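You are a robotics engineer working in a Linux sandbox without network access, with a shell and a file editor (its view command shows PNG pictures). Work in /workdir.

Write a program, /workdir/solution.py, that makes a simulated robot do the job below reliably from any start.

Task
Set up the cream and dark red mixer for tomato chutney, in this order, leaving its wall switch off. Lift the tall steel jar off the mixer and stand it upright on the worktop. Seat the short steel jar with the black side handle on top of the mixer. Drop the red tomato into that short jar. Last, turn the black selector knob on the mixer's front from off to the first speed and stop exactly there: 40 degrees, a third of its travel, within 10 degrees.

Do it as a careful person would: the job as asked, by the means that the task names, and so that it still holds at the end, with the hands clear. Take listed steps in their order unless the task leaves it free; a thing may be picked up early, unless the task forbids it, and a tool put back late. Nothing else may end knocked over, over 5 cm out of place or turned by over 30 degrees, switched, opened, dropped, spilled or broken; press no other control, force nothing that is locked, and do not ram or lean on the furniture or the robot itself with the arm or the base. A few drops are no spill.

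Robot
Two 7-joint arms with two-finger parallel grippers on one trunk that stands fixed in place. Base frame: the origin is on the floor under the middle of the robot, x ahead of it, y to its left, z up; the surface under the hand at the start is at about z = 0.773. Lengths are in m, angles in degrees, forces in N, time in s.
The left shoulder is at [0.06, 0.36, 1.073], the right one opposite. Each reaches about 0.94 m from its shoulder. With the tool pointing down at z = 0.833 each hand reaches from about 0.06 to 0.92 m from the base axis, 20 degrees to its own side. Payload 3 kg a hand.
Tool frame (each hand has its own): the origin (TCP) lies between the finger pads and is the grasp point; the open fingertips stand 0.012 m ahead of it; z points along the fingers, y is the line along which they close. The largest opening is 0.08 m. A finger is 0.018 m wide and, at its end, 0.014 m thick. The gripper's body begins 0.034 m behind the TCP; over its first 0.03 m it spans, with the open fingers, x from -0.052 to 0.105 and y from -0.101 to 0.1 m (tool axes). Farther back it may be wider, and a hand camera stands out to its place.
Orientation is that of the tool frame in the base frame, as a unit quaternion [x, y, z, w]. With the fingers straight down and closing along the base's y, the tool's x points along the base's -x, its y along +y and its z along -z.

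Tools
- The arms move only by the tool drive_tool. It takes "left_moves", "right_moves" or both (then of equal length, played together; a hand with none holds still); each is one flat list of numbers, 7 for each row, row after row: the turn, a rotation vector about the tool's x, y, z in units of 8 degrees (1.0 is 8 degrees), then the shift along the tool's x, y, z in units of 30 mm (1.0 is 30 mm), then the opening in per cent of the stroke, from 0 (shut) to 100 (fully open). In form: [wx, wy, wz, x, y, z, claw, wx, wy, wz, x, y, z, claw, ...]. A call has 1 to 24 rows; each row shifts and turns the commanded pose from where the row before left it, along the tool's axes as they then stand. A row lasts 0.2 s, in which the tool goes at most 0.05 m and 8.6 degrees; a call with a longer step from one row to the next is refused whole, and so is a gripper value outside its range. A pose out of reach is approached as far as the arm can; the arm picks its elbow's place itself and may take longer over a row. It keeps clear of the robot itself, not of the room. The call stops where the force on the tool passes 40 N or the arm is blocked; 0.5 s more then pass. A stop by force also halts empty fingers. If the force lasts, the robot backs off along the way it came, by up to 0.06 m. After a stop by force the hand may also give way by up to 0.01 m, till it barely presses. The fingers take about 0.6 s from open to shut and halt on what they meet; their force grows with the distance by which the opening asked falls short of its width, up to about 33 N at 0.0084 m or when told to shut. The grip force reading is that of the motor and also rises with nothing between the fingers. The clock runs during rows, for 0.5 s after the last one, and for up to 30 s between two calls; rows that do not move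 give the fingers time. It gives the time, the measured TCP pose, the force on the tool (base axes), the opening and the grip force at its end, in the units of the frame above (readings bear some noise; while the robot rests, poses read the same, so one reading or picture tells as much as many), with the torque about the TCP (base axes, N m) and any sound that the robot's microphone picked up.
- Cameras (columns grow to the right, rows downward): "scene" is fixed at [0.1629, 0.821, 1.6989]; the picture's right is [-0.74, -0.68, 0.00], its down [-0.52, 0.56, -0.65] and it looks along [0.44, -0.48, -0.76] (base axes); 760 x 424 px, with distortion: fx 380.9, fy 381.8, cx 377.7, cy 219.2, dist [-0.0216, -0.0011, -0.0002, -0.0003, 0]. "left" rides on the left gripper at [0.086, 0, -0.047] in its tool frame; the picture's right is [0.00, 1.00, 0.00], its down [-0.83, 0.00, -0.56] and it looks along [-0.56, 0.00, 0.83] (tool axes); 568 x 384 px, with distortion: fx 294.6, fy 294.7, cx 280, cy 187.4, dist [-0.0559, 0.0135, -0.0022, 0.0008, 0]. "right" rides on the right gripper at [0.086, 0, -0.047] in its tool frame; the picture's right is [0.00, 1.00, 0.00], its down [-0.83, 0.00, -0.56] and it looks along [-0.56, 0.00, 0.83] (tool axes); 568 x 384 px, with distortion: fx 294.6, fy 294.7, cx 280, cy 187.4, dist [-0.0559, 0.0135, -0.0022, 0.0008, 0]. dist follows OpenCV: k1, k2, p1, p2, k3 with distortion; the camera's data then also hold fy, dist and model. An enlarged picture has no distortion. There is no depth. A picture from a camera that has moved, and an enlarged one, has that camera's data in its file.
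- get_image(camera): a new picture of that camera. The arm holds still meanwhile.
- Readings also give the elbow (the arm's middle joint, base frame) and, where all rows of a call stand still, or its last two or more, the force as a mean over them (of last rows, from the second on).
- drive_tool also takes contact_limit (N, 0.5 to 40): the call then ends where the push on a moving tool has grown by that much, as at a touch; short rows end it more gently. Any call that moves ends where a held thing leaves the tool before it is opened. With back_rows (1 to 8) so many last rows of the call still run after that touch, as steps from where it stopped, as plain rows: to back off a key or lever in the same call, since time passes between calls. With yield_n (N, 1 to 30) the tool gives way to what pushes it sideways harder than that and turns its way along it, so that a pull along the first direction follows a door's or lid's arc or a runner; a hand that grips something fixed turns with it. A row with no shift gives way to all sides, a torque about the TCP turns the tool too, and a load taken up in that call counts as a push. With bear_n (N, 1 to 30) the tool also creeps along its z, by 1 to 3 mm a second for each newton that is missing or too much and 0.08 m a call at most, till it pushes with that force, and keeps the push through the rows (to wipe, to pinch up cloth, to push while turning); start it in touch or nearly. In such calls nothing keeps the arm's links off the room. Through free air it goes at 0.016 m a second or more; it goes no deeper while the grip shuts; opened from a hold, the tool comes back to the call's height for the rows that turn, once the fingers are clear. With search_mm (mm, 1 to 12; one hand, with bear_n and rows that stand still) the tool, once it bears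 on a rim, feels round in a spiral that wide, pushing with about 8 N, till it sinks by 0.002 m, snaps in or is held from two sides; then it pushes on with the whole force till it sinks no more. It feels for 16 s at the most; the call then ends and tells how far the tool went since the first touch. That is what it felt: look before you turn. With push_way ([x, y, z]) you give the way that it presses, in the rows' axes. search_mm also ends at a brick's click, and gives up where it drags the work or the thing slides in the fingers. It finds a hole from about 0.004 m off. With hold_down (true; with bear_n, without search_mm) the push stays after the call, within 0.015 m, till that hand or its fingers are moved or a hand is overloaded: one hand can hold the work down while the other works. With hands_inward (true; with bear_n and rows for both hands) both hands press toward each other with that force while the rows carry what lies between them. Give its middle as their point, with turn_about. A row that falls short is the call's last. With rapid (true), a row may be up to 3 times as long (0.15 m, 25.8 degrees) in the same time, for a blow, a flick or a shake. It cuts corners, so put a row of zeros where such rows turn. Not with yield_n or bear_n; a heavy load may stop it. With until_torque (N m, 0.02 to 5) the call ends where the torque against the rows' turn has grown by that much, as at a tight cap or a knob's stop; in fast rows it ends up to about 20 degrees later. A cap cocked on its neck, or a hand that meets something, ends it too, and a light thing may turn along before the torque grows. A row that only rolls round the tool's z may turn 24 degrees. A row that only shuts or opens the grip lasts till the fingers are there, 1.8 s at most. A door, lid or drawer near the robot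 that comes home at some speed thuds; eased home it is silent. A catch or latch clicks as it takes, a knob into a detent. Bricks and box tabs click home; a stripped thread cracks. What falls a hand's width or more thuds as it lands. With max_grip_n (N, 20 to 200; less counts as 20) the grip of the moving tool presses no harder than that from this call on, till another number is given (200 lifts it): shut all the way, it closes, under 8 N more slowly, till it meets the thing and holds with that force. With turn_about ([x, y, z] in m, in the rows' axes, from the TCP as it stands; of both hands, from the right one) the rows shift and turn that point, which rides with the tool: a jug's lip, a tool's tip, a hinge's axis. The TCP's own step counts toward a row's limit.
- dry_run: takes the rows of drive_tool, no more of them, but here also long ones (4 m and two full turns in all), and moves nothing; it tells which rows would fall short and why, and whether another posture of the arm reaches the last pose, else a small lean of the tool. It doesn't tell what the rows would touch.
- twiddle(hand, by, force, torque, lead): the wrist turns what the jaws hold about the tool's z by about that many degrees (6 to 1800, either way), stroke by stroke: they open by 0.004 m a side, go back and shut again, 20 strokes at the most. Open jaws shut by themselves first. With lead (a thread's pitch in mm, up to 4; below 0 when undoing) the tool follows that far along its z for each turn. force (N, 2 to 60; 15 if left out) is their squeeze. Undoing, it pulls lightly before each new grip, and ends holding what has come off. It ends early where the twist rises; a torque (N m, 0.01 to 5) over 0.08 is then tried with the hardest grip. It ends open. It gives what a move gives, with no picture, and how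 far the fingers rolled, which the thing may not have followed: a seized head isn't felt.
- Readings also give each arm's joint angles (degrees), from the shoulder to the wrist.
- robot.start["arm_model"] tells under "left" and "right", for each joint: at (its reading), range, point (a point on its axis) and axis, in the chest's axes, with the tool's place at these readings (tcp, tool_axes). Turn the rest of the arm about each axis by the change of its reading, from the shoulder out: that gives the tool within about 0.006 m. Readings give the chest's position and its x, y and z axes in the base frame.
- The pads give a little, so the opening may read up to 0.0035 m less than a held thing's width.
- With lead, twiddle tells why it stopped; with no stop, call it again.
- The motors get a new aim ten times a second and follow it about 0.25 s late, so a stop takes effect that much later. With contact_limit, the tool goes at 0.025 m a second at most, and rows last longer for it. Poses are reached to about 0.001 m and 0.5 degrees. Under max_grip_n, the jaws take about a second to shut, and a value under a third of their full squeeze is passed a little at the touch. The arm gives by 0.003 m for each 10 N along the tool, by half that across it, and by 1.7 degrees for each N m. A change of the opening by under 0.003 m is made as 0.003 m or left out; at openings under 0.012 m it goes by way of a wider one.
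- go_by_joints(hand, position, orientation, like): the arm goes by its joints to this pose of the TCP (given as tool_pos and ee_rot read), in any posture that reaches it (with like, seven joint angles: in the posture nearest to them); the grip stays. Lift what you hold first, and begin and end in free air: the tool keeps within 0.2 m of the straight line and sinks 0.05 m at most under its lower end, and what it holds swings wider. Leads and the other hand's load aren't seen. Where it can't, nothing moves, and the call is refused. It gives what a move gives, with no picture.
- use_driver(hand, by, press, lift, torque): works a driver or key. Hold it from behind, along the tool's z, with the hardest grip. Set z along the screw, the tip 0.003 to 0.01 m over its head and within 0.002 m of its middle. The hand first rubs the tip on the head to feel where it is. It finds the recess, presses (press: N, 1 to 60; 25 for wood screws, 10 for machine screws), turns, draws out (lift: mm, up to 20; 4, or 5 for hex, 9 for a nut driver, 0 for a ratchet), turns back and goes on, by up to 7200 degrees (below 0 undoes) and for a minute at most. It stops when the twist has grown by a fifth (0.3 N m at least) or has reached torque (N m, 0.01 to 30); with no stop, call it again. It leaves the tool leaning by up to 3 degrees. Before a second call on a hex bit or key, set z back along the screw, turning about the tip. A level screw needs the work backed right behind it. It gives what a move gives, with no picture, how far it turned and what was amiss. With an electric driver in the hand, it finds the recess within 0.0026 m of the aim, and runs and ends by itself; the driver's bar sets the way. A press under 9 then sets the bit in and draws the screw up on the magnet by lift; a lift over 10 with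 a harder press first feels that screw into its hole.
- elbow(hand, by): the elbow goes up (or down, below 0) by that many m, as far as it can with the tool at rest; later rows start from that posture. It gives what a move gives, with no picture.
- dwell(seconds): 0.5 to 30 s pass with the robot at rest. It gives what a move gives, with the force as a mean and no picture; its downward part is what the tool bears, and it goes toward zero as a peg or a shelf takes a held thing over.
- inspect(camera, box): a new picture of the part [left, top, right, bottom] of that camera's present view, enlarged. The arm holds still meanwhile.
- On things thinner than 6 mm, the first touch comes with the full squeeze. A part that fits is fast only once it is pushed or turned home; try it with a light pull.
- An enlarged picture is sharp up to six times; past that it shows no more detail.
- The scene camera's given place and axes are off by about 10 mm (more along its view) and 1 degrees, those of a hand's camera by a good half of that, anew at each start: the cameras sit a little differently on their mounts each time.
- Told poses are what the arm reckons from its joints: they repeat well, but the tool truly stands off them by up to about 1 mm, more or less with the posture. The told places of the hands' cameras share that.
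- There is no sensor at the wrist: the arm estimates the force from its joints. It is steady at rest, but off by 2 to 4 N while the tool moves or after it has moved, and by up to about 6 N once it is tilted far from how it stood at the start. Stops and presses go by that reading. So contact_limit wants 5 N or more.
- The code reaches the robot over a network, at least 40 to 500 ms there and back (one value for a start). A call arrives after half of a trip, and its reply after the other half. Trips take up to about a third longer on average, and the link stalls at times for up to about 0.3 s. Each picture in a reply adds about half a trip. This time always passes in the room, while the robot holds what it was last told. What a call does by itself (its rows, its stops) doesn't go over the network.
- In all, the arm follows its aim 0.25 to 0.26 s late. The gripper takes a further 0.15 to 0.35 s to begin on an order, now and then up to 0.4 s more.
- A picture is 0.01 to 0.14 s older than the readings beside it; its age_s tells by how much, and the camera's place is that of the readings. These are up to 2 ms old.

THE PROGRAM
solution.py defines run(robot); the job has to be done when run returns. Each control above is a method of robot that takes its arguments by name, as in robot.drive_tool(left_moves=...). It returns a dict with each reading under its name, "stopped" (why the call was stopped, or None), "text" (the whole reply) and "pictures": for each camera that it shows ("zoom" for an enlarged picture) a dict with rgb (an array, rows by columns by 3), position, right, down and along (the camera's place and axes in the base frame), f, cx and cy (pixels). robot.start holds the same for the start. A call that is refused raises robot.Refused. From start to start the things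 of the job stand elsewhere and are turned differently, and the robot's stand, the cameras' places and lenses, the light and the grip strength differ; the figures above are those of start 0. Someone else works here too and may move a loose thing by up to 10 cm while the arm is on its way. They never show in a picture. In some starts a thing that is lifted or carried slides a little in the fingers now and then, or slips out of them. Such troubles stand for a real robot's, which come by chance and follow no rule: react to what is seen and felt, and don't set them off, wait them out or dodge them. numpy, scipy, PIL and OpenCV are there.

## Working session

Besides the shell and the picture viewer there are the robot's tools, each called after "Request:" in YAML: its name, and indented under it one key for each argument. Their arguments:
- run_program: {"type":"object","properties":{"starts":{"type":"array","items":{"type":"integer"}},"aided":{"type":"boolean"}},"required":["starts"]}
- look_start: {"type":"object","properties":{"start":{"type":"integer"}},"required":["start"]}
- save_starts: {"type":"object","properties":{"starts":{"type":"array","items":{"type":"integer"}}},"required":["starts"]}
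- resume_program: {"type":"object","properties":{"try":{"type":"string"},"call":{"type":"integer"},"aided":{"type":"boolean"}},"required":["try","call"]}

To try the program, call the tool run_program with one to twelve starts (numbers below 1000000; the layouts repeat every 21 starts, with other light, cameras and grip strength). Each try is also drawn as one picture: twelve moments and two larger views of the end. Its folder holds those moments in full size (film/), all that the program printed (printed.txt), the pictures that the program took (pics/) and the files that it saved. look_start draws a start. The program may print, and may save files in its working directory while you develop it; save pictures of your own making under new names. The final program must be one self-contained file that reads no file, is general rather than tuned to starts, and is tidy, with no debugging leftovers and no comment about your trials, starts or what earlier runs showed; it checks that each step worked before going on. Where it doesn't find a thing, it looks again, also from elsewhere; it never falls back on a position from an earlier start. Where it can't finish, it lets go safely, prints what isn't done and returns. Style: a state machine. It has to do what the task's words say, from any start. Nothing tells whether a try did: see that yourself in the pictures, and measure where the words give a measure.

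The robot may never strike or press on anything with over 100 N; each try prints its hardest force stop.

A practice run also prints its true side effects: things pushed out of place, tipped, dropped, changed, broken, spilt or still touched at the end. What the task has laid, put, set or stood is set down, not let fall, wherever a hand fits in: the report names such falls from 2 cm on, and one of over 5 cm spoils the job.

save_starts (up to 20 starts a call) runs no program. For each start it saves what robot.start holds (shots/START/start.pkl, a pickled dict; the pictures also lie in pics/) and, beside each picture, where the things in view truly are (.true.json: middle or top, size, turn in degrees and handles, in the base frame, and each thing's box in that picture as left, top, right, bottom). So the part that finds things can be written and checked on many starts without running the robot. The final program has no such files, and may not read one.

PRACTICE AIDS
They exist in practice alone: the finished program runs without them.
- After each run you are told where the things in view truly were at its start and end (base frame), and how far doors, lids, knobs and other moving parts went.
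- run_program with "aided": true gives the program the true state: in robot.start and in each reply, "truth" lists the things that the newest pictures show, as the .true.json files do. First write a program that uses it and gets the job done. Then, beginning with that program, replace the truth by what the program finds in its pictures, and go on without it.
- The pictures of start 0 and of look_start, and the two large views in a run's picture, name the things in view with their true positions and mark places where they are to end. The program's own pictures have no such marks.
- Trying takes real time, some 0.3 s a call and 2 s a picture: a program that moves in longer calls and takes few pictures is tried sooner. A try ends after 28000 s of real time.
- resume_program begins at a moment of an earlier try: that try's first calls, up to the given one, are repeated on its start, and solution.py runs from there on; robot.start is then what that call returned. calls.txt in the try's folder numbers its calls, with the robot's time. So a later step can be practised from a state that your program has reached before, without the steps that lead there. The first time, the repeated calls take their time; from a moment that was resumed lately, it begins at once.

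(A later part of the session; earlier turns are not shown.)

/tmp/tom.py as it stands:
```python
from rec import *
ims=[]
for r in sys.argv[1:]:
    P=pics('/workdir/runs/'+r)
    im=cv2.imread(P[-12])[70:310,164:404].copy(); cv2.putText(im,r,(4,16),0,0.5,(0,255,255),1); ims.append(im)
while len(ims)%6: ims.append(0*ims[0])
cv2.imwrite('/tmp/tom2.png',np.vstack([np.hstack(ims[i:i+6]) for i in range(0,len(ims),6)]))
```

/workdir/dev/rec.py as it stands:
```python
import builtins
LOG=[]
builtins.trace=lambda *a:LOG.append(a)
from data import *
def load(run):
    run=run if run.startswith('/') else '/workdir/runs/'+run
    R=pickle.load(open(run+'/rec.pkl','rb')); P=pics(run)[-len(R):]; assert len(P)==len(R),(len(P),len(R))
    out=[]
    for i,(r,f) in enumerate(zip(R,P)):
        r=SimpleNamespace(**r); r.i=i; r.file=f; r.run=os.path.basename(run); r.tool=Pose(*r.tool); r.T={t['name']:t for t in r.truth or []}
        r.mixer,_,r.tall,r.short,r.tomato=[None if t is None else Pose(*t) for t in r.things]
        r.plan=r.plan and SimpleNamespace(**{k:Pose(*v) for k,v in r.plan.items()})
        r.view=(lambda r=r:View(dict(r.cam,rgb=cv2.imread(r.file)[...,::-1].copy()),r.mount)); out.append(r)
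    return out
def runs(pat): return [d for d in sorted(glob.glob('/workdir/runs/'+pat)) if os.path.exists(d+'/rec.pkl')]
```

View /tmp/tom2.png

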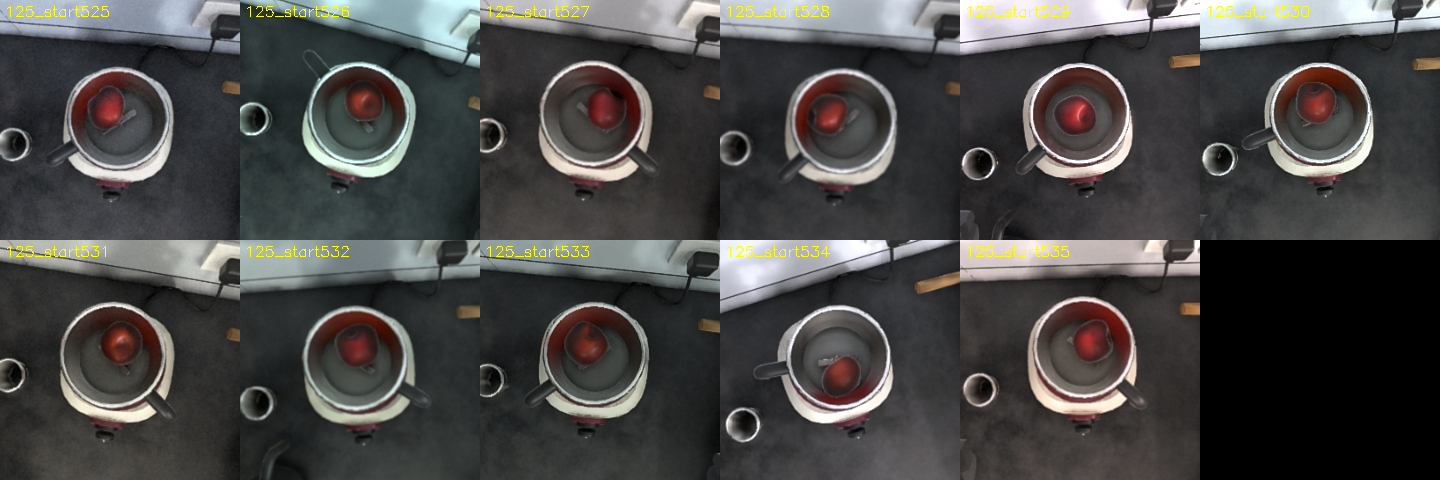

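Request:
run_program:
  starts: [536,537,538,539,540,541,542,543,544,545]

```text
start 536: the program ran to its end; ended at 420 s after 183 calls; force stops 0; side effects: none; picture: runs/126_start536/film.png
truly, at the start (base frame, m): tall mixer jar middle [0.908, -0.376, 1.012], turned 2.0 degrees; main worktop top [0.653, 0.414, 0.767], turned 2.0 degrees; small mixer jar middle [0.539, -0.416, 0.82], turned 129.0 degrees; ripe tomato middle [0.386, -0.273, 0.785], turned 144.0 degrees; mixer speed knob middle [0.772, -0.382, 0.835], turned to 0.0 degrees (shut 0.0, open 120.0); puri press lid middle [0.683, 0.088, 0.891], turned to 110.0 degrees (shut 0.0, open 110.0); brass mortar middle [0.651, -0.056, 0.81], turned 2.0 degrees; small mixer jar lid middle [0.465, 0.107, 0.788], turned 2.0 degrees; brass pestle middle [0.762, -0.082, 0.854], turned 2.0 degrees
truly, at the end (base frame, m): tall mixer jar middle [0.536, -0.156, 0.852], turned -17.0 degrees; main worktop top [0.653, 0.414, 0.767], turned 2.0 degrees; small mixer jar middle [0.866, -0.391, 0.98], turned -144.0 degrees; ripe tomato middle [0.899, -0.389, 0.979], turned -114.0 degrees; mixer speed knob middle [0.772, -0.382, 0.835], turned to 39.7 degrees (shut 0.0, open 120.0); mixer grinder middle [0.884, -0.377, 0.858], turned -88.0 degrees; mixer grinder plug middle [1.047, -0.511, 0.942], turned -88.0 degrees; peppercorn cup middle [0.828, -0.199, 0.805], turned 8.0 degrees; pressure cooker lid middle [0.641, -0.733, 1.062], turned 152.0 degrees; tall mixer jar lid middle [0.513, -0.149, 0.958], turned -17.0 degrees; mixer wall switch middle [1.044, -0.591, 0.946], turned to -11.0 degrees (shut -11.0, open 11.0); pressure cooker middle [0.652, -0.739, 0.964], turned 152.0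 degrees; mixer grinder cord middle [1.027, -0.468, 0.803]; brass pestle middle [0.762, -0.082, 0.854], turned 2.0 degrees
truly, parts that move: mixer speed knob turns from 0 (shut) to 120 (open) degrees: 0 at the start, 0 to 39.7 on the way, 39.7 at the end; puri press lid turns from 0 (shut) to 110 (open) degrees: 110 at the start, 110 to 110 on the way, 110 at the end; mixer wall switch turns from -11 (shut) to 11 (open) degrees: -11 at the start, -11 to -11 on the way, -11 at the end; coconut scraper crank turns from 0 (shut) to 360 (open) degrees: -0.4 at the start, -0.4 to -0.4 on the way, -0.4 at the end; top ladle drawer slides from 0 (shut) to 430 (open) mm: 76 at the start, 76 to 76 on the way, 76 at the end; mixer coupler turns from 0 (shut) to 360 (open) degrees: -0 at the start, -0 to -0 on the way, -0 at the end
Setback in take_short_jar: the short jar is no longer where it was

start 537: the program ran to its end; ended at 353 s after 156 calls; force stops 0; side effects: none; picture: runs/126_start537/film.png
truly, at the start (base frame, m): tall mixer jar middle [0.919, -0.123, 1.022], turned 4.0 degrees; main worktop top [0.644, 0.661, 0.777], turned 4.0 degrees; small mixer jar middle [0.517, 0.0, 0.829], turned -146.0 degrees; mixer jar seat top [0.894, -0.125, 0.937], turned 4.0 degrees; ripe tomato middle [0.472, -0.138, 0.795], turned 94.0 degrees; mixer speed knob middle [0.783, -0.132, 0.845], turned to 0.0 degrees (shut 0.0, open 120.0); puri press lid middle [0.682, 0.335, 0.901], turned to 110.0 degrees (shut 0.0, open 110.0); tall mixer jar lid middle [0.894, -0.125, 1.128], turned 4.0 degrees; brass mortar middle [0.654, 0.191, 0.82], turned 4.0 degrees; small mixer jar lid middle [0.464, 0.349, 0.798], turned 4.0 degrees; pressure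 cooker lid middle [0.66, -0.487, 1.072], turned 154.0 degrees; brass pestle middle [0.766, 0.168, 0.864], turned 4.0 degrees; puri press lever middle [0.666, 0.637, 0.953], turned to 120.0 degrees (shut 0.0, open 120.0)
truly, at the end (base frame, m): tall mixer jar middle [0.433, 0.183, 0.862], turned 44.0 degrees; main worktop top [0.644, 0.661, 0.777], turned 4.0 degrees; small mixer jar middle [0.878, -0.141, 0.989], turned -141.0 degrees; mixer jar seat top [0.894, -0.125, 0.937], turned 4.0 degrees; ripe tomato middle [0.884, -0.113, 0.988], turned 81.0 degrees; mixer speed knob middle [0.783, -0.132, 0.845], turned to 40.3 degrees (shut 0.0, open 120.0); mixer grinder middle [0.894, -0.125, 0.868], turned -86.0 degrees; peppercorn cup middle [0.834, 0.052, 0.815], turned 9.0 degrees; mixer grinder plug middle [1.061, -0.255, 0.952], turned -86.0 degrees; pressure cooker lid middle [0.66, -0.487, 1.072], turned 154.0 degrees; brass pestle middle [0.766, 0.168, 0.864], turned 4.0 degrees; mixer wall switch middle [1.06, -0.335, 0.956], turned to -11.0 degrees (shut -11.0, open 11.0); pressure cooker middle [0.671, -0.492, 0.974], turned 154.0 degrees; mixer grinder cord middle [1.04, -0.212, 0.813]; brass mortar middle [0.654, 0.191, 0.82], turned 4.0 degrees
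truly, parts that move: mixer speed knob turns from 0 (shut) to 120 (open) degrees: 0 at the start, 0 to 40.4 on the way, 40.3 at the end; puri press lid turns from 0 (shut) to 110 (open) degrees: 110 at the start, 110 to 110 on the way, 110 at the end; puri press lever turns from 0 (shut) to 120 (open) degrees: 120 at the start, 120 to 120 on the way, 120 at the end; mixer wall switch turns from -11 (shut) to 11 (open) degrees: -11 at the start, -11 to -11 on the way, -11 at the end; coconut scraper crank turns from 0 (shut) to 360 (open) degrees: -0.4 at the start, -0.4 to -0.4 on the way, -0.4 at the end; mixer coupler turns from 0 (shut) to 360 (open) degrees: -0 at the start, -0 to -0 on the way, -0 at the end

start 538: the program ran to its end; ended at 340 s after 154 calls; force stops 0; side effects: none; picture: runs/126_start538/film.png
truly, at the start (base frame, m): tall mixer jar middle [0.833, -0.376, 1.029], turned -1.0 degrees; main worktop top [0.628, 0.429, 0.783], turned -1.0 degrees; small mixer jar middle [0.512, -0.166, 0.836], turned 175.0 degrees; mixer jar seat top [0.808, -0.375, 0.943], turned -1.0 degrees; ripe tomato middle [0.439, -0.302, 0.801], turned 110.0 degrees; mixer speed knob middle [0.697, -0.373, 0.851], turned to 0.0 degrees (shut 0.0, open 120.0); puri press lid middle [0.637, 0.102, 0.907], turned to 110.0 degrees (shut 0.0, open 110.0); brass mortar middle [0.597, -0.04, 0.826], turned -1.0 degrees; brass pestle middle [0.706, -0.073, 0.871], turned -1.0 degrees; small mixer jar lid middle [0.421, 0.134, 0.804], turned -1.0 degrees; tall mixer jar lid middle [0.808, -0.375, 1.135], turned -1.0 degrees
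truly, at the end (base frame, m): tall mixer jar middle [0.426, -0.494, 0.869], turned -20.0 degrees; main worktop top [0.628, 0.429, 0.783], turned -1.0 degrees; small mixer jar middle [0.8, -0.353, 0.996], turned 110.0 degrees; mixer jar seat top [0.808, -0.375, 0.943], turned -1.0 degrees; ripe tomato middle [0.828, -0.374, 0.996], turned 101.0 degrees; mixer speed knob middle [0.697, -0.373, 0.851], turned to 40.1 degrees (shut 0.0, open 120.0); mixer grinder middle [0.808, -0.375, 0.874], turned -91.0 degrees; tall mixer jar lid middle [0.403, -0.485, 0.975], turned -20.0 degrees; peppercorn cup middle [0.764, -0.194, 0.821], turned 4.0 degrees; mixer grinder plug middle [0.963, -0.519, 0.958], turned -91.0 degrees; pressure cooker lid middle [0.543, -0.715, 1.079], turned 149.0 degrees; mixer wall switch middle [0.955, -0.599, 0.963], turned to -11.0 degrees (shut -11.0, open 11.0); brass pestle middle [0.706, -0.073, 0.871], turned -1.0 degrees; pressure cooker middle [0.553, -0.722, 0.981], turned 149.0 degrees; mixer grinder cord middle [0.945, -0.475, 0.819]; brass mortar middle [0.597, -0.04, 0.826], turned -1.0 degrees
truly, parts that move: mixer speed knob turns from 0 (shut) to 120 (open) degrees: 0 at the start, 0 to 40.1 on the way, 40.1 at the end; puri press lid turns from 0 (shut) to 110 (open) degrees: 110 at the start, 110 to 110 on the way, 110 at the end; mixer wall switch turns from -11 (shut) to 11 (open) degrees: -11 at the start, -11 to -11 on the way, -11 at the end; coconut scraper crank turns from 0 (shut) to 360 (open) degrees: -0.4 at the start, -0.4 to -0.4 on the way, -0.4 at the end; mixer coupler turns from 0 (shut) to 360 (open) degrees: 0 at the start, 0 to 0 on the way, 0 at the end

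start 539: the program ran to its end; ended at 401 s after 182 calls; force stops 0; side effects: none; picture: runs/126_start539/film.png
truly, at the start (base frame, m): tall mixer jar middle [0.831, -0.166, 1.015], turned -4.0 degrees; main worktop top [0.668, 0.649, 0.769], turned -4.0 degrees; small mixer jar middle [0.552, -0.055, 0.822], turned 85.0 degrees; mixer jar seat top [0.806, -0.165, 0.929], turned -4.0 degrees; ripe tomato middle [0.391, 0.169, 0.787], turned 42.0 degrees; mixer speed knob middle [0.695, -0.156, 0.837], turned to 0.0 degrees (shut 0.0, open 120.0); tall mixer jar lid middle [0.806, -0.165, 1.121], turned -4.0 degrees; pressure cooker lid middle [0.524, -0.49, 1.065], turned 146.0 degrees; puri press lid middle [0.661, 0.321, 0.893], turned to 110.0 degrees (shut 0.0, open 110.0); kadhi ladle middle [0.963, 0.265, 1.244], turned -94.0 degrees; flour sieve middle [0.971, 0.382, 1.299], turned -94.0 degrees; pressure cooker middle [0.534, -0.497, 0.967], turned 146.0 degrees; brass pestle middle [0.72, 0.143, 0.857], turned -4.0 degrees; bhaji masher middle [0.978, 0.499, 1.252], turned -94.0 degrees
truly, at the end (base frame, m): tall mixer jar middle [0.378, 0.038, 0.855], turned 19.0 degrees; main worktop top [0.668, 0.649, 0.769], turned -4.0 degrees; small mixer jar middle [0.795, -0.144, 0.982], turned 119.0 degrees; mixer jar seat top [0.806, -0.165, 0.929], turned -4.0 degrees; mixer speed knob middle [0.695, -0.156, 0.837], turned to 40.2 degrees (shut 0.0, open 120.0); mixer grinder middle [0.806, -0.165, 0.86], turned -94.0 degrees; peppercorn cup middle [0.771, 0.019, 0.807], turned 1.0 degrees; mixer grinder plug middle [0.953, -0.316, 0.944], turned -94.0 degrees; tall mixer jar lid middle [0.354, 0.031, 0.961], turned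 19.0 degrees; pressure cooker lid middle [0.524, -0.49, 1.065], turned 146.0 degrees; brass pestle middle [0.72, 0.143, 0.857], turned -4.0 degrees; mixer wall switch middle [0.941, -0.396, 0.949], turned to -11.0 degrees (shut -11.0, open 11.0); pressure cooker middle [0.534, -0.497, 0.967], turned 146.0 degrees; mixer grinder cord middle [0.938, -0.271, 0.805]; brass mortar middle [0.612, 0.181, 0.812], turned -4.0 degrees
truly, parts that move: mixer speed knob turns from 0 (shut) to 120 (open) degrees: 0 at the start, 0 to 40.2 on the way, 40.2 at the end; puri press lid turns from 0 (shut) to 110 (open) degrees: 110 at the start, 110 to 110 on the way, 110 at the end; mixer wall switch turns from -11 (shut) to 11 (open) degrees: -11 at the start, -11 to -11 on the way, -11 at the end; coconut scraper crank turns from 0 (shut) to 360 (open) degrees: -0.4 at the start, -0.4 to -0.4 on the way, -0.4 at the end; mixer coupler turns from 0 (shut) to 360 (open) degrees: 0 at the start, 0 to 0 on the way, 0 at the end; large burner knob turns from 0 (shut) to 160 (open) degrees: 0 at the start, 0 to 0 on the way, 0 at the end
Setback in take_short_jar: the short jar is no longer where it was

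start 540: the program ran to its end; ended at 343 s after 156 calls; force stops 0; side effects: none; picture: runs/126_start540/film.png
truly, at the start (base frame, m): tall mixer jar middle [0.898, 0.043, 1.029], turned 2.0 degrees; main worktop top [0.648, 0.835, 0.784], turned 2.0 degrees; small mixer jar middle [0.608, 0.147, 0.837], turned 96.0 degrees; mixer jar seat top [0.874, 0.042, 0.944], turned 2.0 degrees; ripe tomato middle [0.507, 0.367, 0.802], turned -99.0 degrees; mixer speed knob middle [0.762, 0.038, 0.852], turned to 0.0 degrees (shut 0.0, open 120.0); pressure cooker lid middle [0.628, -0.313, 1.08], turned 152.0 degrees; tall mixer jar lid middle [0.874, 0.042, 1.136], turned 2.0 degrees; puri press lid middle [0.676, 0.508, 0.908], turned to 110.0 degrees (shut 0.0, open 110.0); pressure cooker middle [0.639, -0.318, 0.981], turned 152.0 degrees; brass mortar middle [0.643, 0.365, 0.827], turned 2.0 degrees; brass pestle middle [0.754, 0.338, 0.872], turned 2.0 degrees
truly, at the end (base frame, m): tall mixer jar middle [0.479, -0.095, 0.869], turned -11.0 degrees; main worktop top [0.648, 0.835, 0.784], turned 2.0 degrees; small mixer jar middle [0.886, 0.063, 0.997], turned 64.0 degrees; ripe tomato middle [0.891, 0.03, 1.001], turned -123.0 degrees; mixer speed knob middle [0.762, 0.038, 0.852], turned to 39.9 degrees (shut 0.0, open 120.0); mixer grinder middle [0.874, 0.042, 0.875], turned -88.0 degrees; tall mixer jar lid middle [0.455, -0.091, 0.976], turned -11.0 degrees; mixer grinder plug middle [1.036, -0.093, 0.959], turned -88.0 degrees; pressure cooker lid middle [0.628, -0.313, 1.08], turned 152.0 degrees; peppercorn cup middle [0.819, 0.22, 0.822], turned 7.0 degrees; pressure cooker middle [0.639, -0.318, 0.981], turned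 152.0 degrees; mixer wall switch middle [1.033, -0.173, 0.964], turned to -11.0 degrees (shut -11.0, open 11.0); mixer grinder cord middle [1.016, -0.05, 0.82]; brass pestle middle [0.754, 0.338, 0.872], turned 2.0 degrees
truly, parts that move: mixer speed knob turns from 0 (shut) to 120 (open) degrees: 0 at the start, 0 to 39.9 on the way, 39.9 at the end; puri press lid turns from 0 (shut) to 110 (open) degrees: 110 at the start, 110 to 110 on the way, 110 at the end; mixer wall switch turns from -11 (shut) to 11 (open) degrees: -11 at the start, -11 to -11 on the way, -11 at the end; coconut scraper crank turns from 0 (shut) to 360 (open) degrees: -0.4 at the start, -0.4 to -0.4 on the way, -0.4 at the end; mixer coupler turns from 0 (shut) to 360 (open) degrees: 0 at the start, 0 to 0 on the way, 0 at the end

start 541: the program ran to its end; ended at 563 s after 346 calls; force stops 0; side effects: ripe tomato on the floor; picture: runs/126_start541/film.png
truly, at the start (base frame, m): tall mixer jar middle [0.894, -0.362, 1.013], turned -1.0 degrees; main worktop top [0.685, 0.442, 0.767], turned -1.0 degrees; small mixer jar middle [0.639, -0.24, 0.82], turned -2.0 degrees; ripe tomato middle [0.425, -0.309, 0.785], turned 117.0 degrees; mixer speed knob middle [0.758, -0.36, 0.835], turned to 0.0 degrees (shut 0.0, open 120.0); pressure cooker lid middle [0.607, -0.703, 1.063], turned 149.0 degrees; puri press lid middle [0.696, 0.114, 0.891], turned to 110.0 degrees (shut 0.0, open 110.0); tall mixer jar lid middle [0.87, -0.362, 1.119], turned -1.0 degrees; pressure cooker middle [0.617, -0.71, 0.965], turned 149.0 degrees
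truly, at the end (base frame, m): tall mixer jar middle [0.488, -0.476, 0.853], turned -16.0 degrees; main worktop top [0.685, 0.442, 0.767], turned -1.0 degrees; small mixer jar middle [0.89, -0.349, 0.98], turned 32.0 degrees; mixer jar seat top [0.87, -0.362, 0.927], turned -1.0 degrees; ripe tomato middle [0.205, -0.266, 0.014], turned -84.0 degrees; mixer speed knob middle [0.758, -0.36, 0.835], turned to 0.0 degrees (shut 0.0, open 120.0); tall mixer jar lid middle [0.464, -0.47, 0.959], turned -16.0 degrees
truly, parts that move: mixer speed knob turns from 0 (shut) to 120 (open) degrees: 0 at the start, 0 to 0 on the way, 0 at the end; puri press lid turns from 0 (shut) to 110 (open) degrees: 110 at the start, 110 to 110 on the way, 110 at the end; mixer wall switch turns from -11 (shut) to 11 (open) degrees: -11 at the start, -11 to -11 on the way, -11 at the end; coconut scraper crank turns from 0 (shut) to 360 (open) degrees: -0.4 at the start, -0.4 to -0.4 on the way, -0.4 at the end; large burner knob turns from 0 (shut) to 160 (open) degrees: 0 at the start, 0 to 0 on the way, 0 at the end; top ladle drawer slides from 0 (shut) to 430 (open) mm: 0 at the start, 0 to 0 on the way, 0 at the end; mixer coupler turns from 0 (shut) to 360 (open) degrees: -0 at the start, -0 to -0 on the way, -0 at the end; middle ladle drawer slides from 0 (shut) to 430 (open) mm: 0 at the start, 0 to 0 on the way, 0 at the end
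Setback in take_tomato: a move was stopped
Setback in choose_step: nothing was found to drop the tomato into the short jar
Setback in choose_step: nothing was found to drop the tomato into the short jar
Setback in choose_step: nothing was found to drop the tomato into the short jar
Setback in choose_step: nothing was found to drop the tomato into the short jar
Setback in choose_step: nothing was found to drop the tomato into the short jar
Setback in choose_step: nothing was found to drop the tomato into the short jar
Setback in choose_step: nothing was found to drop the tomato into the short jar
Setback in choose_step: nothing was found to drop the tomato into the short jar
Setback in choose_step: nothing was found to drop the tomato into the short jar
Setback in choose_step: nothing was found to drop the tomato into the short jar
Setback in choose_step: nothing was found to drop the tomato into the short jar
Setback in choose_step: nothing was found to drop the tomato into the short jar
Setback in choose_step: nothing was found to drop the tomato into the short jar
Not done: drop the tomato into the short jar
Not done: turn the knob to the first speed

start 542: the program ran to its end; ended at 329 s after 156 calls; force stops 0; side effects: none; picture: runs/126_start542/film.png
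truly, at the start (base frame, m): tall mixer jar middle [0.873, -0.059, 1.029], turned 7.0 degrees; main worktop top [0.559, 0.711, 0.784], turned 7.0 degrees; small mixer jar middle [0.439, 0.075, 0.837], turned -15.0 degrees; ripe tomato middle [0.496, -0.208, 0.802], turned 49.0 degrees; mixer speed knob middle [0.738, -0.074, 0.852], turned to 0.0 degrees (shut 0.0, open 120.0); tall mixer jar lid middle [0.849, -0.062, 1.136], turned 7.0 degrees; pressure cooker lid middle [0.633, -0.435, 1.08], turned 157.0 degrees; pressure cooker middle [0.644, -0.44, 0.981], turned 157.0 degrees; mixer grinder middle [0.849, -0.062, 0.875], turned -83.0 degrees; puri press lid middle [0.614, 0.387, 0.908], turned to 110.0 degrees (shut 0.0, open 110.0); mixer grinder plug middle [1.022, -0.183, 0.959], turned -83.0 degrees; mixer wall switch middle [1.025, -0.263, 0.963], turned to -11.0 degrees (shut -11.0, open 11.0); brass mortar middle [0.593, 0.241, 0.827], turned 7.0 degrees
truly, at the end (base frame, m): tall mixer jar middle [0.348, 0.218, 0.869], turned 50.0 degrees; main worktop top [0.559, 0.711, 0.784], turned 7.0 degrees; small mixer jar middle [0.849, -0.085, 0.997], turned -92.0 degrees; ripe tomato middle [0.868, -0.06, 0.996], turned -37.0 degrees; mixer speed knob middle [0.738, -0.074, 0.852], turned to 40.1 degrees (shut 0.0, open 120.0); mixer grinder middle [0.849, -0.062, 0.875], turned -83.0 degrees; peppercorn cup middle [0.78, 0.112, 0.822], turned 12.0 degrees; mixer grinder plug middle [1.022, -0.183, 0.959], turned -83.0 degrees; pressure cooker lid middle [0.633, -0.435, 1.08], turned 157.0 degrees; brass pestle middle [0.706, 0.224, 0.872], turned 7.0 degrees; mixer wall switch middle [1.025, -0.263, 0.963], turned to -11.0 degrees (shut -11.0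, open 11.0); pressure cooker middle [0.644, -0.44, 0.981], turned 157.0 degrees; mixer grinder cord middle [0.999, -0.141, 0.82]; brass mortar middle [0.593, 0.241, 0.827], turned 7.0 degrees
truly, parts that move: mixer speed knob turns from 0 (shut) to 120 (open) degrees: 0 at the start, 0 to 40.1 on the way, 40.1 at the end; puri press lid turns from 0 (shut) to 110 (open) degrees: 110 at the start, 110 to 110 on the way, 110 at the end; mixer wall switch turns from -11 (shut) to 11 (open) degrees: -11 at the start, -11 to -11 on the way, -11 at the end; coconut scraper crank turns from 0 (shut) to 360 (open) degrees: -0.4 at the start, -0.4 to -0.4 on the way, -0.4 at the end; mixer coupler turns from 0 (shut) to 360 (open) degrees: -0 at the start, -0 to -0 on the way, -0 at the end; top ladle drawer slides from 0 (shut) to 430 (open) mm: 0 at the start, 0 to 0 on the way, 0 at the end; middle ladle drawer slides from 0 (shut) to 430 (open) mm: 82.3 at the start, 82.3 to 82.3 on the way, 82.3 at the end

start 543: the program ran to its end; ended at 353 s after 155 calls; force stops 0; side effects: none; picture: runs/126_start543/film.png
truly, at the start (base frame, m): tall mixer jar middle [0.873, -0.141, 1.028], turned -1.0 degrees; main worktop top [0.666, 0.663, 0.783], turned -1.0 degrees; small mixer jar middle [0.634, -0.101, 0.835], turned 63.0 degrees; mixer jar seat top [0.849, -0.141, 0.943], turned -1.0 degrees; ripe tomato middle [0.432, 0.193, 0.801], turned -68.0 degrees; mixer speed knob middle [0.737, -0.138, 0.851], turned to 0.0 degrees (shut 0.0, open 120.0); pressure cooker lid middle [0.584, -0.482, 1.078], turned 149.0 degrees; large burner knob middle [0.447, -0.576, 0.841], turned to 0.0 degrees (shut 0.0, open 160.0); pressure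 cooker middle [0.595, -0.488, 0.98], turned 149.0 degrees; small burner knob middle [0.444, -0.752, 0.841], turned to 0.0 degrees (shut 0.0, open 160.0); tea pan middle [0.609, -0.756, 0.965], turned 179.0 degrees; puri press lid middle [0.676, 0.336, 0.907], turned to 110.0 degrees (shut 0.0, open 110.0); medium burner knob middle [0.44, -0.928, 0.841], turned to 0.0 degrees (shut 0.0, open 160.0); brass mortar middle [0.636, 0.194, 0.826], turned -1.0 degrees
truly, at the end (base frame, m): tall mixer jar middle [0.533, 0.05, 0.868], turned 10.0 degrees; main worktop top [0.666, 0.663, 0.783], turned -1.0 degrees; small mixer jar middle [0.849, -0.117, 0.995], turned 84.0 degrees; mixer jar seat top [0.849, -0.141, 0.943], turned -1.0 degrees; ripe tomato middle [0.866, -0.148, 1.002], turned 155.0 degrees; mixer speed knob middle [0.737, -0.138, 0.851], turned to 39.8 degrees (shut 0.0, open 120.0); mixer grinder middle [0.849, -0.141, 0.874], turned -91.0 degrees; tall mixer jar lid middle [0.509, 0.046, 0.974], turned 10.0 degrees; mixer grinder plug middle [1.004, -0.284, 0.958], turned -91.0 degrees; peppercorn cup middle [0.804, 0.04, 0.821], turned 4.0 degrees; pressure cooker lid middle [0.584, -0.482, 1.078], turned 149.0 degrees; mixer wall switch middle [0.996, -0.364, 0.962], turned to -11.0 degrees (shut -11.0, open 11.0); pressure cooker middle [0.595, -0.488, 0.98], turned 149.0 degrees; brass pestle middle [0.745, 0.161, 0.87], turned -1.0 degrees; mixer grinder cord middle [0.986, -0.24, 0.819]
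truly, parts that move: mixer speed knob turns from 0 (shut) to 120 (open) degrees: 0 at the start, 0 to 39.8 on the way, 39.8 at the end; large burner knob turns from 0 (shut) to 160 (open) degrees: 0 at the start, 0 to 0 on the way, 0 at the end; small burner knob turns from 0 (shut) to 160 (open) degrees: 0 at the start, 0 to 0 on the way, 0 at the end; puri press lid turns from 0 (shut) to 110 (open) degrees: 110 at the start, 110 to 110 on the way, 110 at the end; medium burner knob turns from 0 (shut) to 160 (open) degrees: 0 at the start, 0 to 0 on the way, 0 at the end; mixer wall switch turns from -11 (shut) to 11 (open) degrees: -11 at the start, -11 to -11 on the way, -11 at the end; coconut scraper crank turns from 0 (shut) to 360 (open) degrees: -0.4 at the start, -0.4 to -0.4 on the way, -0.4 at the end; top ladle drawer slides from 0 (shut) to 430 (open) mm: 62 at the start, 62 to 62 on the way, 62 at the end

start 544: the program ran to its end; ended at 341 s after 155 calls; force stops 0; side effects: none; picture: runs/126_start544/film.png
truly, at the start (base frame, m): tall mixer jar middle [0.842, -0.204, 1.023], turned -2.0 degrees; main worktop top [0.651, 0.604, 0.778], turned -2.0 degrees; small mixer jar middle [0.539, -0.037, 0.83], turned -5.0 degrees; mixer jar seat top [0.818, -0.203, 0.937], turned -2.0 degrees; ripe tomato middle [0.319, 0.116, 0.796], turned 108.0 degrees; mixer speed knob middle [0.707, -0.199, 0.845], turned to 0.0 degrees (shut 0.0, open 120.0); tall mixer jar lid middle [0.818, -0.203, 1.129], turned -2.0 degrees; puri press lid middle [0.655, 0.276, 0.901], turned to 110.0 degrees (shut 0.0, open 110.0); pressure cooker lid middle [0.547, -0.539, 1.073], turned 148.0 degrees; kadhi ladle middle [0.959, 0.231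, 1.252], turned -92.0 degrees; brass pestle middle [0.72, 0.101, 0.865], turned -2.0 degrees; brass mortar middle [0.612, 0.135, 0.82], turned -2.0 degrees; pressure cooker middle [0.558, -0.545, 0.975], turned 148.0 degrees; flour sieve middle [0.963, 0.348, 1.307], turned -92.0 degrees
truly, at the end (base frame, m): tall mixer jar middle [0.493, -0.316, 0.863], turned -22.0 degrees; main worktop top [0.651, 0.604, 0.778], turned -2.0 degrees; small mixer jar middle [0.841, -0.197, 0.99], turned 19.0 degrees; mixer jar seat top [0.818, -0.203, 0.937], turned -2.0 degrees; ripe tomato middle [0.824, -0.182, 0.997], turned 150.0 degrees; mixer speed knob middle [0.707, -0.199, 0.845], turned to 40.0 degrees (shut 0.0, open 120.0); tall mixer jar lid middle [0.47, -0.307, 0.969], turned -22.0 degrees; mixer grinder middle [0.818, -0.203, 0.868], turned -92.0 degrees; peppercorn cup middle [0.776, -0.021, 0.815], turned 3.0 degrees; mixer grinder plug middle [0.97, -0.35, 0.952], turned -92.0 degrees; brass pestle middle [0.72, 0.101, 0.865], turned -2.0 degrees; pressure cooker lid middle [0.547, -0.539, 1.073], turned 148.0 degrees; mixer wall switch middle [0.961, -0.429, 0.957], turned to -11.0 degrees (shut -11.0, open 11.0); mixer grinder cord middle [0.953, -0.305, 0.813]; pressure cooker middle [0.558, -0.545, 0.975], turned 148.0 degrees; brass mortar middle [0.612, 0.135, 0.82], turned -2.0 degrees
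truly, parts that move: mixer speed knob turns from 0 (shut) to 120 (open) degrees: 0 at the start, 0 to 40 on the way, 40 at the end; puri press lid turns from 0 (shut) to 110 (open) degrees: 110 at the start, 110 to 110 on the way, 110 at the end; mixer wall switch turns from -11 (shut) to 11 (open) degrees: -11 at the start, -11 to -11 on the way, -11 at the end; coconut scraper crank turns from 0 (shut) to 360 (open) degrees: -0.4 at the start, -0.4 to -0.4 on the way, -0.4 at the end; large burner knob turns from 0 (shut) to 160 (open) degrees: 0 at the start, 0 to 0 on the way, 0 at the end; top ladle drawer slides from 0 (shut) to 430 (open) mm: 0 at the start, 0 to 0 on the way, 0 at the end; mixer coupler turns from 0 (shut) to 360 (open) degrees: 0 at the start, 0 to 0 on the way, 0 at the end; right pot cupboard door turns from 0 (shut) to 105 (open) degrees: 0 at the start, 0 to 0 on the way, 0 at the end

start 545: the program ran to its end; ended at 338 s after 157 calls; force stops 0; side effects: none; picture: runs/126_start545/film.png
truly, at the start (base frame, m): tall mixer jar middle [0.86, -0.006, 1.028], turned 5.0 degrees; main worktop top [0.568, 0.772, 0.783], turned 5.0 degrees; small mixer jar middle [0.506, -0.073, 0.836], turned -150.0 degrees; mixer jar seat top [0.836, -0.008, 0.943], turned 5.0 degrees; ripe tomato middle [0.59, 0.175, 0.801], turned -38.0 degrees; mixer speed knob middle [0.725, -0.018, 0.851], turned to 0.0 degrees (shut 0.0, open 120.0); pressure cooker lid middle [0.61, -0.375, 1.079], turned 155.0 degrees; tall mixer jar lid middle [0.836, -0.008, 1.135], turned 5.0 degrees; puri press lid middle [0.613, 0.447, 0.907], turned to 110.0 degrees (shut 0.0, open 110.0); pressure cooker middle [0.621, -0.38, 0.98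], turned 155.0 degrees; brass mortar middle [0.588, 0.302, 0.826], turned 5.0 degrees; brass pestle middle [0.701, 0.281, 0.871], turned 5.0 degrees
truly, at the end (base frame, m): tall mixer jar middle [0.364, 0.284, 0.868], turned 46.0 degrees; main worktop top [0.568, 0.772, 0.783], turned 5.0 degrees; small mixer jar middle [0.836, -0.033, 0.996], turned -94.0 degrees; mixer jar seat top [0.836, -0.008, 0.943], turned 5.0 degrees; ripe tomato middle [0.857, -0.011, 0.995], turned -31.0 degrees; mixer speed knob middle [0.725, -0.018, 0.851], turned to 40.8 degrees (shut 0.0, open 120.0); mixer grinder middle [0.836, -0.008, 0.874], turned -85.0 degrees; peppercorn cup middle [0.772, 0.167, 0.821], turned 10.0 degrees; mixer grinder plug middle [1.005, -0.134, 0.958], turned -85.0 degrees; pressure cooker lid middle [0.61, -0.375, 1.079], turned 155.0 degrees; brass pestle middle [0.701, 0.281, 0.871], turned 5.0 degrees; mixer wall switch middle [1.006, -0.214, 0.963], turned to -11.0 degrees (shut -11.0, open 11.0); pressure cooker middle [0.621, -0.38, 0.98], turned 155.0 degrees; mixer grinder cord middle [0.983, -0.092, 0.819]; brass mortar middle [0.588, 0.302, 0.826], turned 5.0 degrees
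truly, parts that move: mixer speed knob turns from 0 (shut) to 120 (open) degrees: 0 at the start, 0 to 40.9 on the way, 40.8 at the end; puri press lid turns from 0 (shut) to 110 (open) degrees: 110 at the start, 110 to 110 on the way, 110 at the end; mixer wall switch turns from -11 (shut) to 11 (open) degrees: -11 at the start, -11 to -11 on the way, -11 at the end; coconut scraper crank turns from 0 (shut) to 360 (open) degrees: -0.4 at the start, -0.4 to -0.4 on the way, -0.4 at the end; mixer coupler turns from 0 (shut) to 360 (open) degrees: -0 at the start, -0 to -0 on the way, -0 at the end
```

```bash
cd /workdir/dev; PYTHONPATH=.:$PYTHONPATH python /tmp/tom.py $(cd ../runs; ls -d 126_*); cd ..; cmp solution.py /tmp/final_v9.py && echo same; sed -n 104,124p runs/126_start541/calls.txt | tr '\n' ';'
```

```text
same
104 216.8 s go_by_joints;105 218.0 s drive_tool;106 223.1 s drive_tool;107 228.1 s drive_tool;108 233.1 s drive_tool;109 233.2 s get_image;110 237.4 s drive_tool;111 237.5 s get_image;112 241.7 s drive_tool;113 243.3 s drive_tool;114 245.0 s drive_tool;115 246.6 s drive_tool;116 248.8 s drive_tool;117 250.0 s drive_tool;118 252.0 s drive_tool;119 253.9 s drive_tool;120 255.3 s drive_tool;121 259.2 s go_by_joints;122 259.4 s get_image;123 261.1 s go_by_joints;124 261.3 s get_image;
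```

View /tmp/tom2.png

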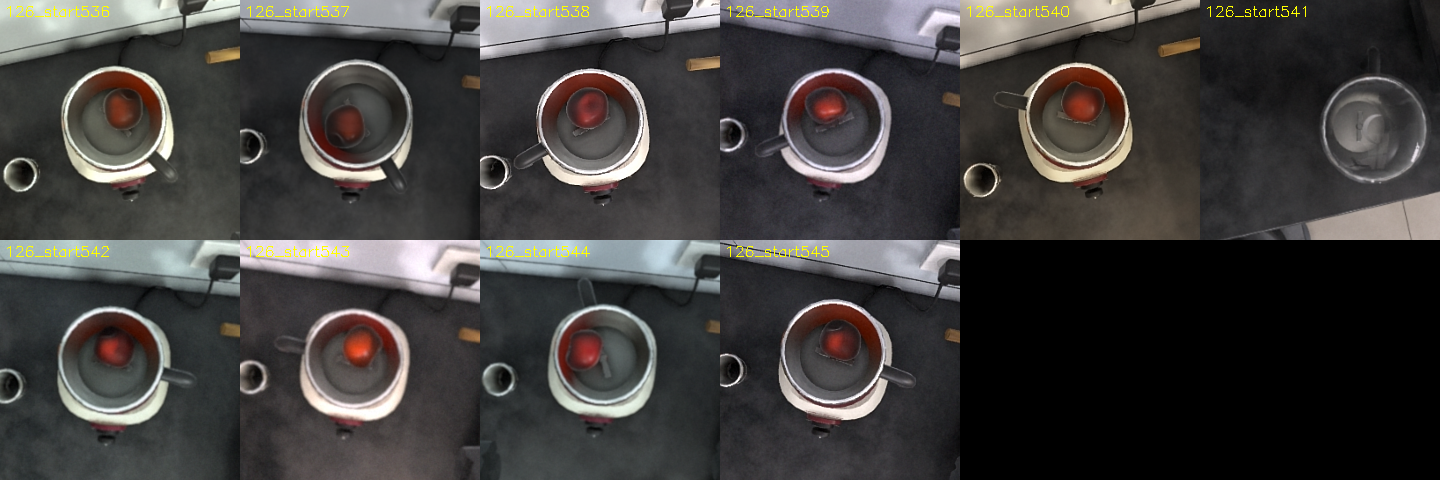

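```bash
cd /workdir; cat > solution.py <<'EOF'
def run(robot):
    h=min(("left","right"),key=lambda h:robot.start[h+"_width"])
    r=robot.start
    print(r[h+'_tool_pos'], r[h+'_width'], r[h+'_grip_force'], r[h+'_force'], r.get('stopped'), [l for l in r['text'].split('\n') if 'heard' in l])
EOF
python - <<'EOF'
for run,a,b in (('125_start526',110,122),('125_start531',32,46),('125_start534',66,80),('125_start535',32,46)):
    L=[l.split() for l in open('/workdir/runs/%s/calls.txt'%run)]
    print(run,' '.join('%s:%.1f%s'%(q[0],float(q[1])-float(p[1]),q[3][:2]) for p,q in zip(L,L[1:]) if a<=int(q[0])<=b))
EOF
```

```text
125_start526 110:0.2ge 111:4.2dr 112:0.2ge 113:4.0dr 114:1.4dr 115:2.1dr 116:1.7dr 117:2.0dr 118:1.3dr 119:2.0dr 120:2.4dr 121:1.5dr 122:4.2go
125_start531 32:2.1dr 33:1.6dr 34:1.6dr 35:2.0dr 36:1.2dr 37:1.4dr 38:2.2go 39:0.1ge 40:1.8go 41:0.1ge 42:2.7go 43:0.2ge 44:1.4go 45:0.1ge 46:1.3go
125_start534 66:5.1dr 67:5.3dr 68:0.0ge 69:6.0dr 70:0.0ge 71:4.4dr 72:1.4dr 73:1.5dr 74:1.8dr 75:1.5dr 76:2.0dr 77:1.8dr 78:1.6dr 79:2.4go 80:0.1ge
125_start535 32:1.6dr 33:1.9dr 34:1.6dr 35:1.9dr 36:1.2dr 37:1.2dr 38:2.3go 39:0.0ge 40:1.6go 41:0.1ge 42:2.6go 43:0.1ge 44:1.3go 45:0.1ge 46:1.3go
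```

Request:
resume_program:
  try: "126_start541"
  call: 116

```text
start 541: the program ran to its end; ended at 249 s after 0 calls; force stops 0; side effects: ripe tomato on the floor; picture: runs/127_start541/film.png
truly, at the start (base frame, m): tall mixer jar middle [0.894, -0.362, 1.013], turned -1.0 degrees; main worktop top [0.685, 0.442, 0.767], turned -1.0 degrees; small mixer jar middle [0.639, -0.24, 0.82], turned -2.0 degrees; ripe tomato middle [0.425, -0.309, 0.785], turned 117.0 degrees; mixer speed knob middle [0.758, -0.36, 0.835], turned to 0.0 degrees (shut 0.0, open 120.0); pressure cooker lid middle [0.607, -0.703, 1.063], turned 149.0 degrees; puri press lid middle [0.696, 0.114, 0.891], turned to 110.0 degrees (shut 0.0, open 110.0); tall mixer jar lid middle [0.87, -0.362, 1.119], turned -1.0 degrees; pressure cooker middle [0.617, -0.71, 0.965], turned 149.0 degrees
truly, at the end (base frame, m): tall mixer jar middle [0.488, -0.476, 0.853], turned -16.0 degrees; main worktop top [0.685, 0.442, 0.767], turned -1.0 degrees; small mixer jar middle [0.89, -0.349, 0.98], turned 32.0 degrees; ripe tomato middle [0.113, -0.321, 0.268], turned 134.0 degrees; mixer speed knob middle [0.758, -0.36, 0.835], turned to 0.0 degrees (shut 0.0, open 120.0); tall mixer jar lid middle [0.464, -0.47, 0.959], turned -16.0 degrees; top ladle drawer middle [0.487, -0.354, 0.613], slid to 0.0 (shut 0.0, open 0.43); brass mortar middle [0.656, -0.028, 0.81], turned -1.0 degrees; brass pestle middle [0.766, -0.06, 0.855], turned -1.0 degrees; peppercorn cup middle [0.824, -0.181, 0.805], turned 4.0 degrees
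truly, parts that move: mixer speed knob turns from 0 (shut) to 120 (open) degrees: 0 at the start, 0 to 0 on the way, 0 at the end; puri press lid turns from 0 (shut) to 110 (open) degrees: 110 at the start, 110 to 110 on the way, 110 at the end; mixer wall switch turns from -11 (shut) to 11 (open) degrees: -11 at the start, -11 to -11 on the way, -11 at the end; coconut scraper crank turns from 0 (shut) to 360 (open) degrees: -0.4 at the start, -0.4 to -0.4 on the way, -0.4 at the end; large burner knob turns from 0 (shut) to 160 (open) degrees: 0 at the start, 0 to 0 on the way, 0 at the end; top ladle drawer slides from 0 (shut) to 430 (open) mm: 0 at the start, 0 to 0 on the way, 0 at the end; middle ladle drawer slides from 0 (shut) to 430 (open) mm: 0 at the start, 0 to 0 on the way, 0 at the end
[0.4247, -0.3083, 0.9638] 0.0465 0.0 [-1.8, -2.2, -1.7] stopped in row 8 (right hand): the held thing left the tool; the commanded pose is now the measured one ['heard: thud']
```

Request:
resume_program:
  try: "125_start526"
  call: 117

```text
start 526: the program ran to its end; ended at 254 s after 0 calls; force stops 0; side effects: none; picture: runs/128_start526/film.png
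truly, at the start (base frame, m): tall mixer jar middle [0.841, -0.076, 1.015], turned -3.0 degrees; main worktop top [0.662, 0.735, 0.77], turned -3.0 degrees; small mixer jar middle [0.481, 0.034, 0.822], turned 24.0 degrees; mixer jar seat top [0.817, -0.075, 0.929], turned -3.0 degrees; ripe tomato middle [0.407, -0.1, 0.788], turned 14.0 degrees; mixer speed knob middle [0.705, -0.069, 0.837], turned to 0.0 degrees (shut 0.0, open 120.0); puri press lid middle [0.661, 0.407, 0.893], turned to 110.0 degrees (shut 0.0, open 110.0); kadhi ladle middle [0.965, 0.357, 1.244], turned -93.0 degrees; brass pestle middle [0.724, 0.231, 0.857], turned -3.0 degrees; brass mortar middle [0.616, 0.267, 0.812], turned -3.0 degrees; tall mixer jar lid middle [0.817, -0.075, 1.121], turned -3.0 degrees; pressure cooker lid middle [0.541, -0.406, 1.065], turned 147.0 degrees; peeled chikoo middle [0.743, 0.366, 0.793], turned -6.0 degrees; flour sieve middle [0.97, 0.474, 1.299], turned -93.0 degrees; coconut scraper crank middle [0.924, 0.299, 0.909], turned to -0.4 degrees (shut 0.0, open 360.0); small steel bowl middle [0.752, 0.371, 0.785], turned 84.0 degrees
truly, at the end (base frame, m): tall mixer jar middle [0.412, 0.282, 0.855], turned 38.0 degrees; main worktop top [0.662, 0.735, 0.77], turned -3.0 degrees; small mixer jar middle [0.83, -0.055, 0.982], turned 53.0 degrees; mixer jar seat top [0.817, -0.075, 0.929], turned -3.0 degrees; ripe tomato middle [0.47, -0.218, 0.794], turned 55.0 degrees; mixer speed knob middle [0.705, -0.069, 0.837], turned to 0.0 degrees (shut 0.0, open 120.0); top ladle drawer middle [0.434, -0.053, 0.615], slid to 0.0 (shut 0.0, open 0.43); tall mixer jar lid middle [0.392, 0.267, 0.961], turned 38.0 degrees; pressure cooker middle [0.551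, -0.413, 0.967], turned 147.0 degrees; pressure cooker lid middle [0.541, -0.406, 1.065], turned 147.0 degrees; mixer grinder middle [0.817, -0.075, 0.86], turned -93.0 degrees; brass mortar middle [0.616, 0.267, 0.812], turned -3.0 degrees; peppercorn cup middle [0.778, 0.108, 0.807], turned 2.0 degrees
truly, parts that move: mixer speed knob turns from 0 (shut) to 120 (open) degrees: 0 at the start, 0 to 0 on the way, 0 at the end; puri press lid turns from 0 (shut) to 110 (open) degrees: 110 at the start, 110 to 110 on the way, 110 at the end; coconut scraper crank turns from 0 (shut) to 360 (open) degrees: -0.4 at the start, -0.4 to -0.4 on the way, -0.4 at the end; mixer wall switch turns from -11 (shut) to 11 (open) degrees: -11 at the start, -11 to -11 on the way, -11 at the end; top ladle drawer slides from 0 (shut) to 430 (open) mm: 0 at the start, 0 to 0 on the way, 0 at the end; middle ladle drawer slides from 0 (shut) to 430 (open) mm: 48 at the start, 48 to 48 on the way, 48 at the end; large burner knob turns from 0 (shut) to 160 (open) degrees: 0 at the start, 0 to 0 on the way, 0 at the end
[0.4059, -0.1019, 0.9299] 0.0451 0.0 [-1.8, 0.4, -0.7] stopped in row 7 (right hand): the held thing left the tool; the commanded pose is now the measured one []
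```

Request:
resume_program:
  try: "125_start531"
  call: 33

```text
start 531: the program ran to its end; ended at 71 s after 0 calls; force stops 0; side effects: none; picture: runs/129_start531/film.png
truly, at the start (base frame, m): tall mixer jar middle [0.86, -0.05, 1.026], turned 4.0 degrees; main worktop top [0.577, 0.732, 0.781], turned 4.0 degrees; small mixer jar middle [0.55, -0.13, 0.833], turned 154.0 degrees; ripe tomato middle [0.342, 0.166, 0.799], turned 113.0 degrees; mixer speed knob middle [0.725, -0.06, 0.849], turned to 0.0 degrees (shut 0.0, open 120.0); tall mixer jar lid middle [0.836, -0.051, 1.132], turned 4.0 degrees; pressure cooker lid middle [0.606, -0.416, 1.076], turned 154.0 degrees; pressure cooker middle [0.616, -0.421, 0.978], turned 154.0 degrees; puri press lid middle [0.619, 0.406, 0.904], turned to 110.0 degrees (shut 0.0, open 110.0); brass mortar middle [0.592, 0.261, 0.824], turned 4.0 degrees; brass pestle middle [0.704, 0.24, 0.868], turned 4.0 degrees
truly, at the end (base frame, m): tall mixer jar middle [0.858, -0.051, 1.026], turned 5.0 degrees; main worktop top [0.577, 0.732, 0.781], turned 4.0 degrees; small mixer jar middle [0.55, -0.13, 0.833], turned 154.0 degrees; mixer jar seat top [0.836, -0.051, 0.941], turned 4.0 degrees; ripe tomato middle [0.342, 0.166, 0.799], turned 113.0 degrees; mixer speed knob middle [0.725, -0.06, 0.849], turned to 0.0 degrees (shut 0.0, open 120.0); tall mixer jar lid middle [0.833, -0.053, 1.132], turned 5.0 degrees; mixer grinder plug middle [1.004, -0.179, 0.956], turned -86.0 degrees; mixer grinder middle [0.836, -0.051, 0.872], turned -86.0 degrees; mixer wall switch middle [1.004, -0.26, 0.96], turned to -11.0 degrees (shut -11.0, open 11.0); mixer grinder cord middle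 [0.982, -0.137, 0.817]; peppercorn cup middle [0.774, 0.125, 0.818], turned 10.0 degrees; pressure cooker lid middle [0.606, -0.416, 1.076], turned 154.0 degrees
truly, parts that move: mixer speed knob turns from 0 (shut) to 120 (open) degrees: 0 at the start, 0 to 0 on the way, 0 at the end; puri press lid turns from 0 (shut) to 110 (open) degrees: 110 at the start, 110 to 110 on the way, 110 at the end; mixer wall switch turns from -11 (shut) to 11 (open) degrees: -11 at the start, -11 to -11 on the way, -11 at the end; coconut scraper crank turns from 0 (shut) to 360 (open) degrees: -0.4 at the start, -0.4 to -0.4 on the way, -0.4 at the end
[0.8358, -0.0522, 1.1893] 0.0 20.3 [0.6, -1.6, -3.7] stopped in row 6 (right hand): the held thing left the tool; the commanded pose is now the measured one []
```

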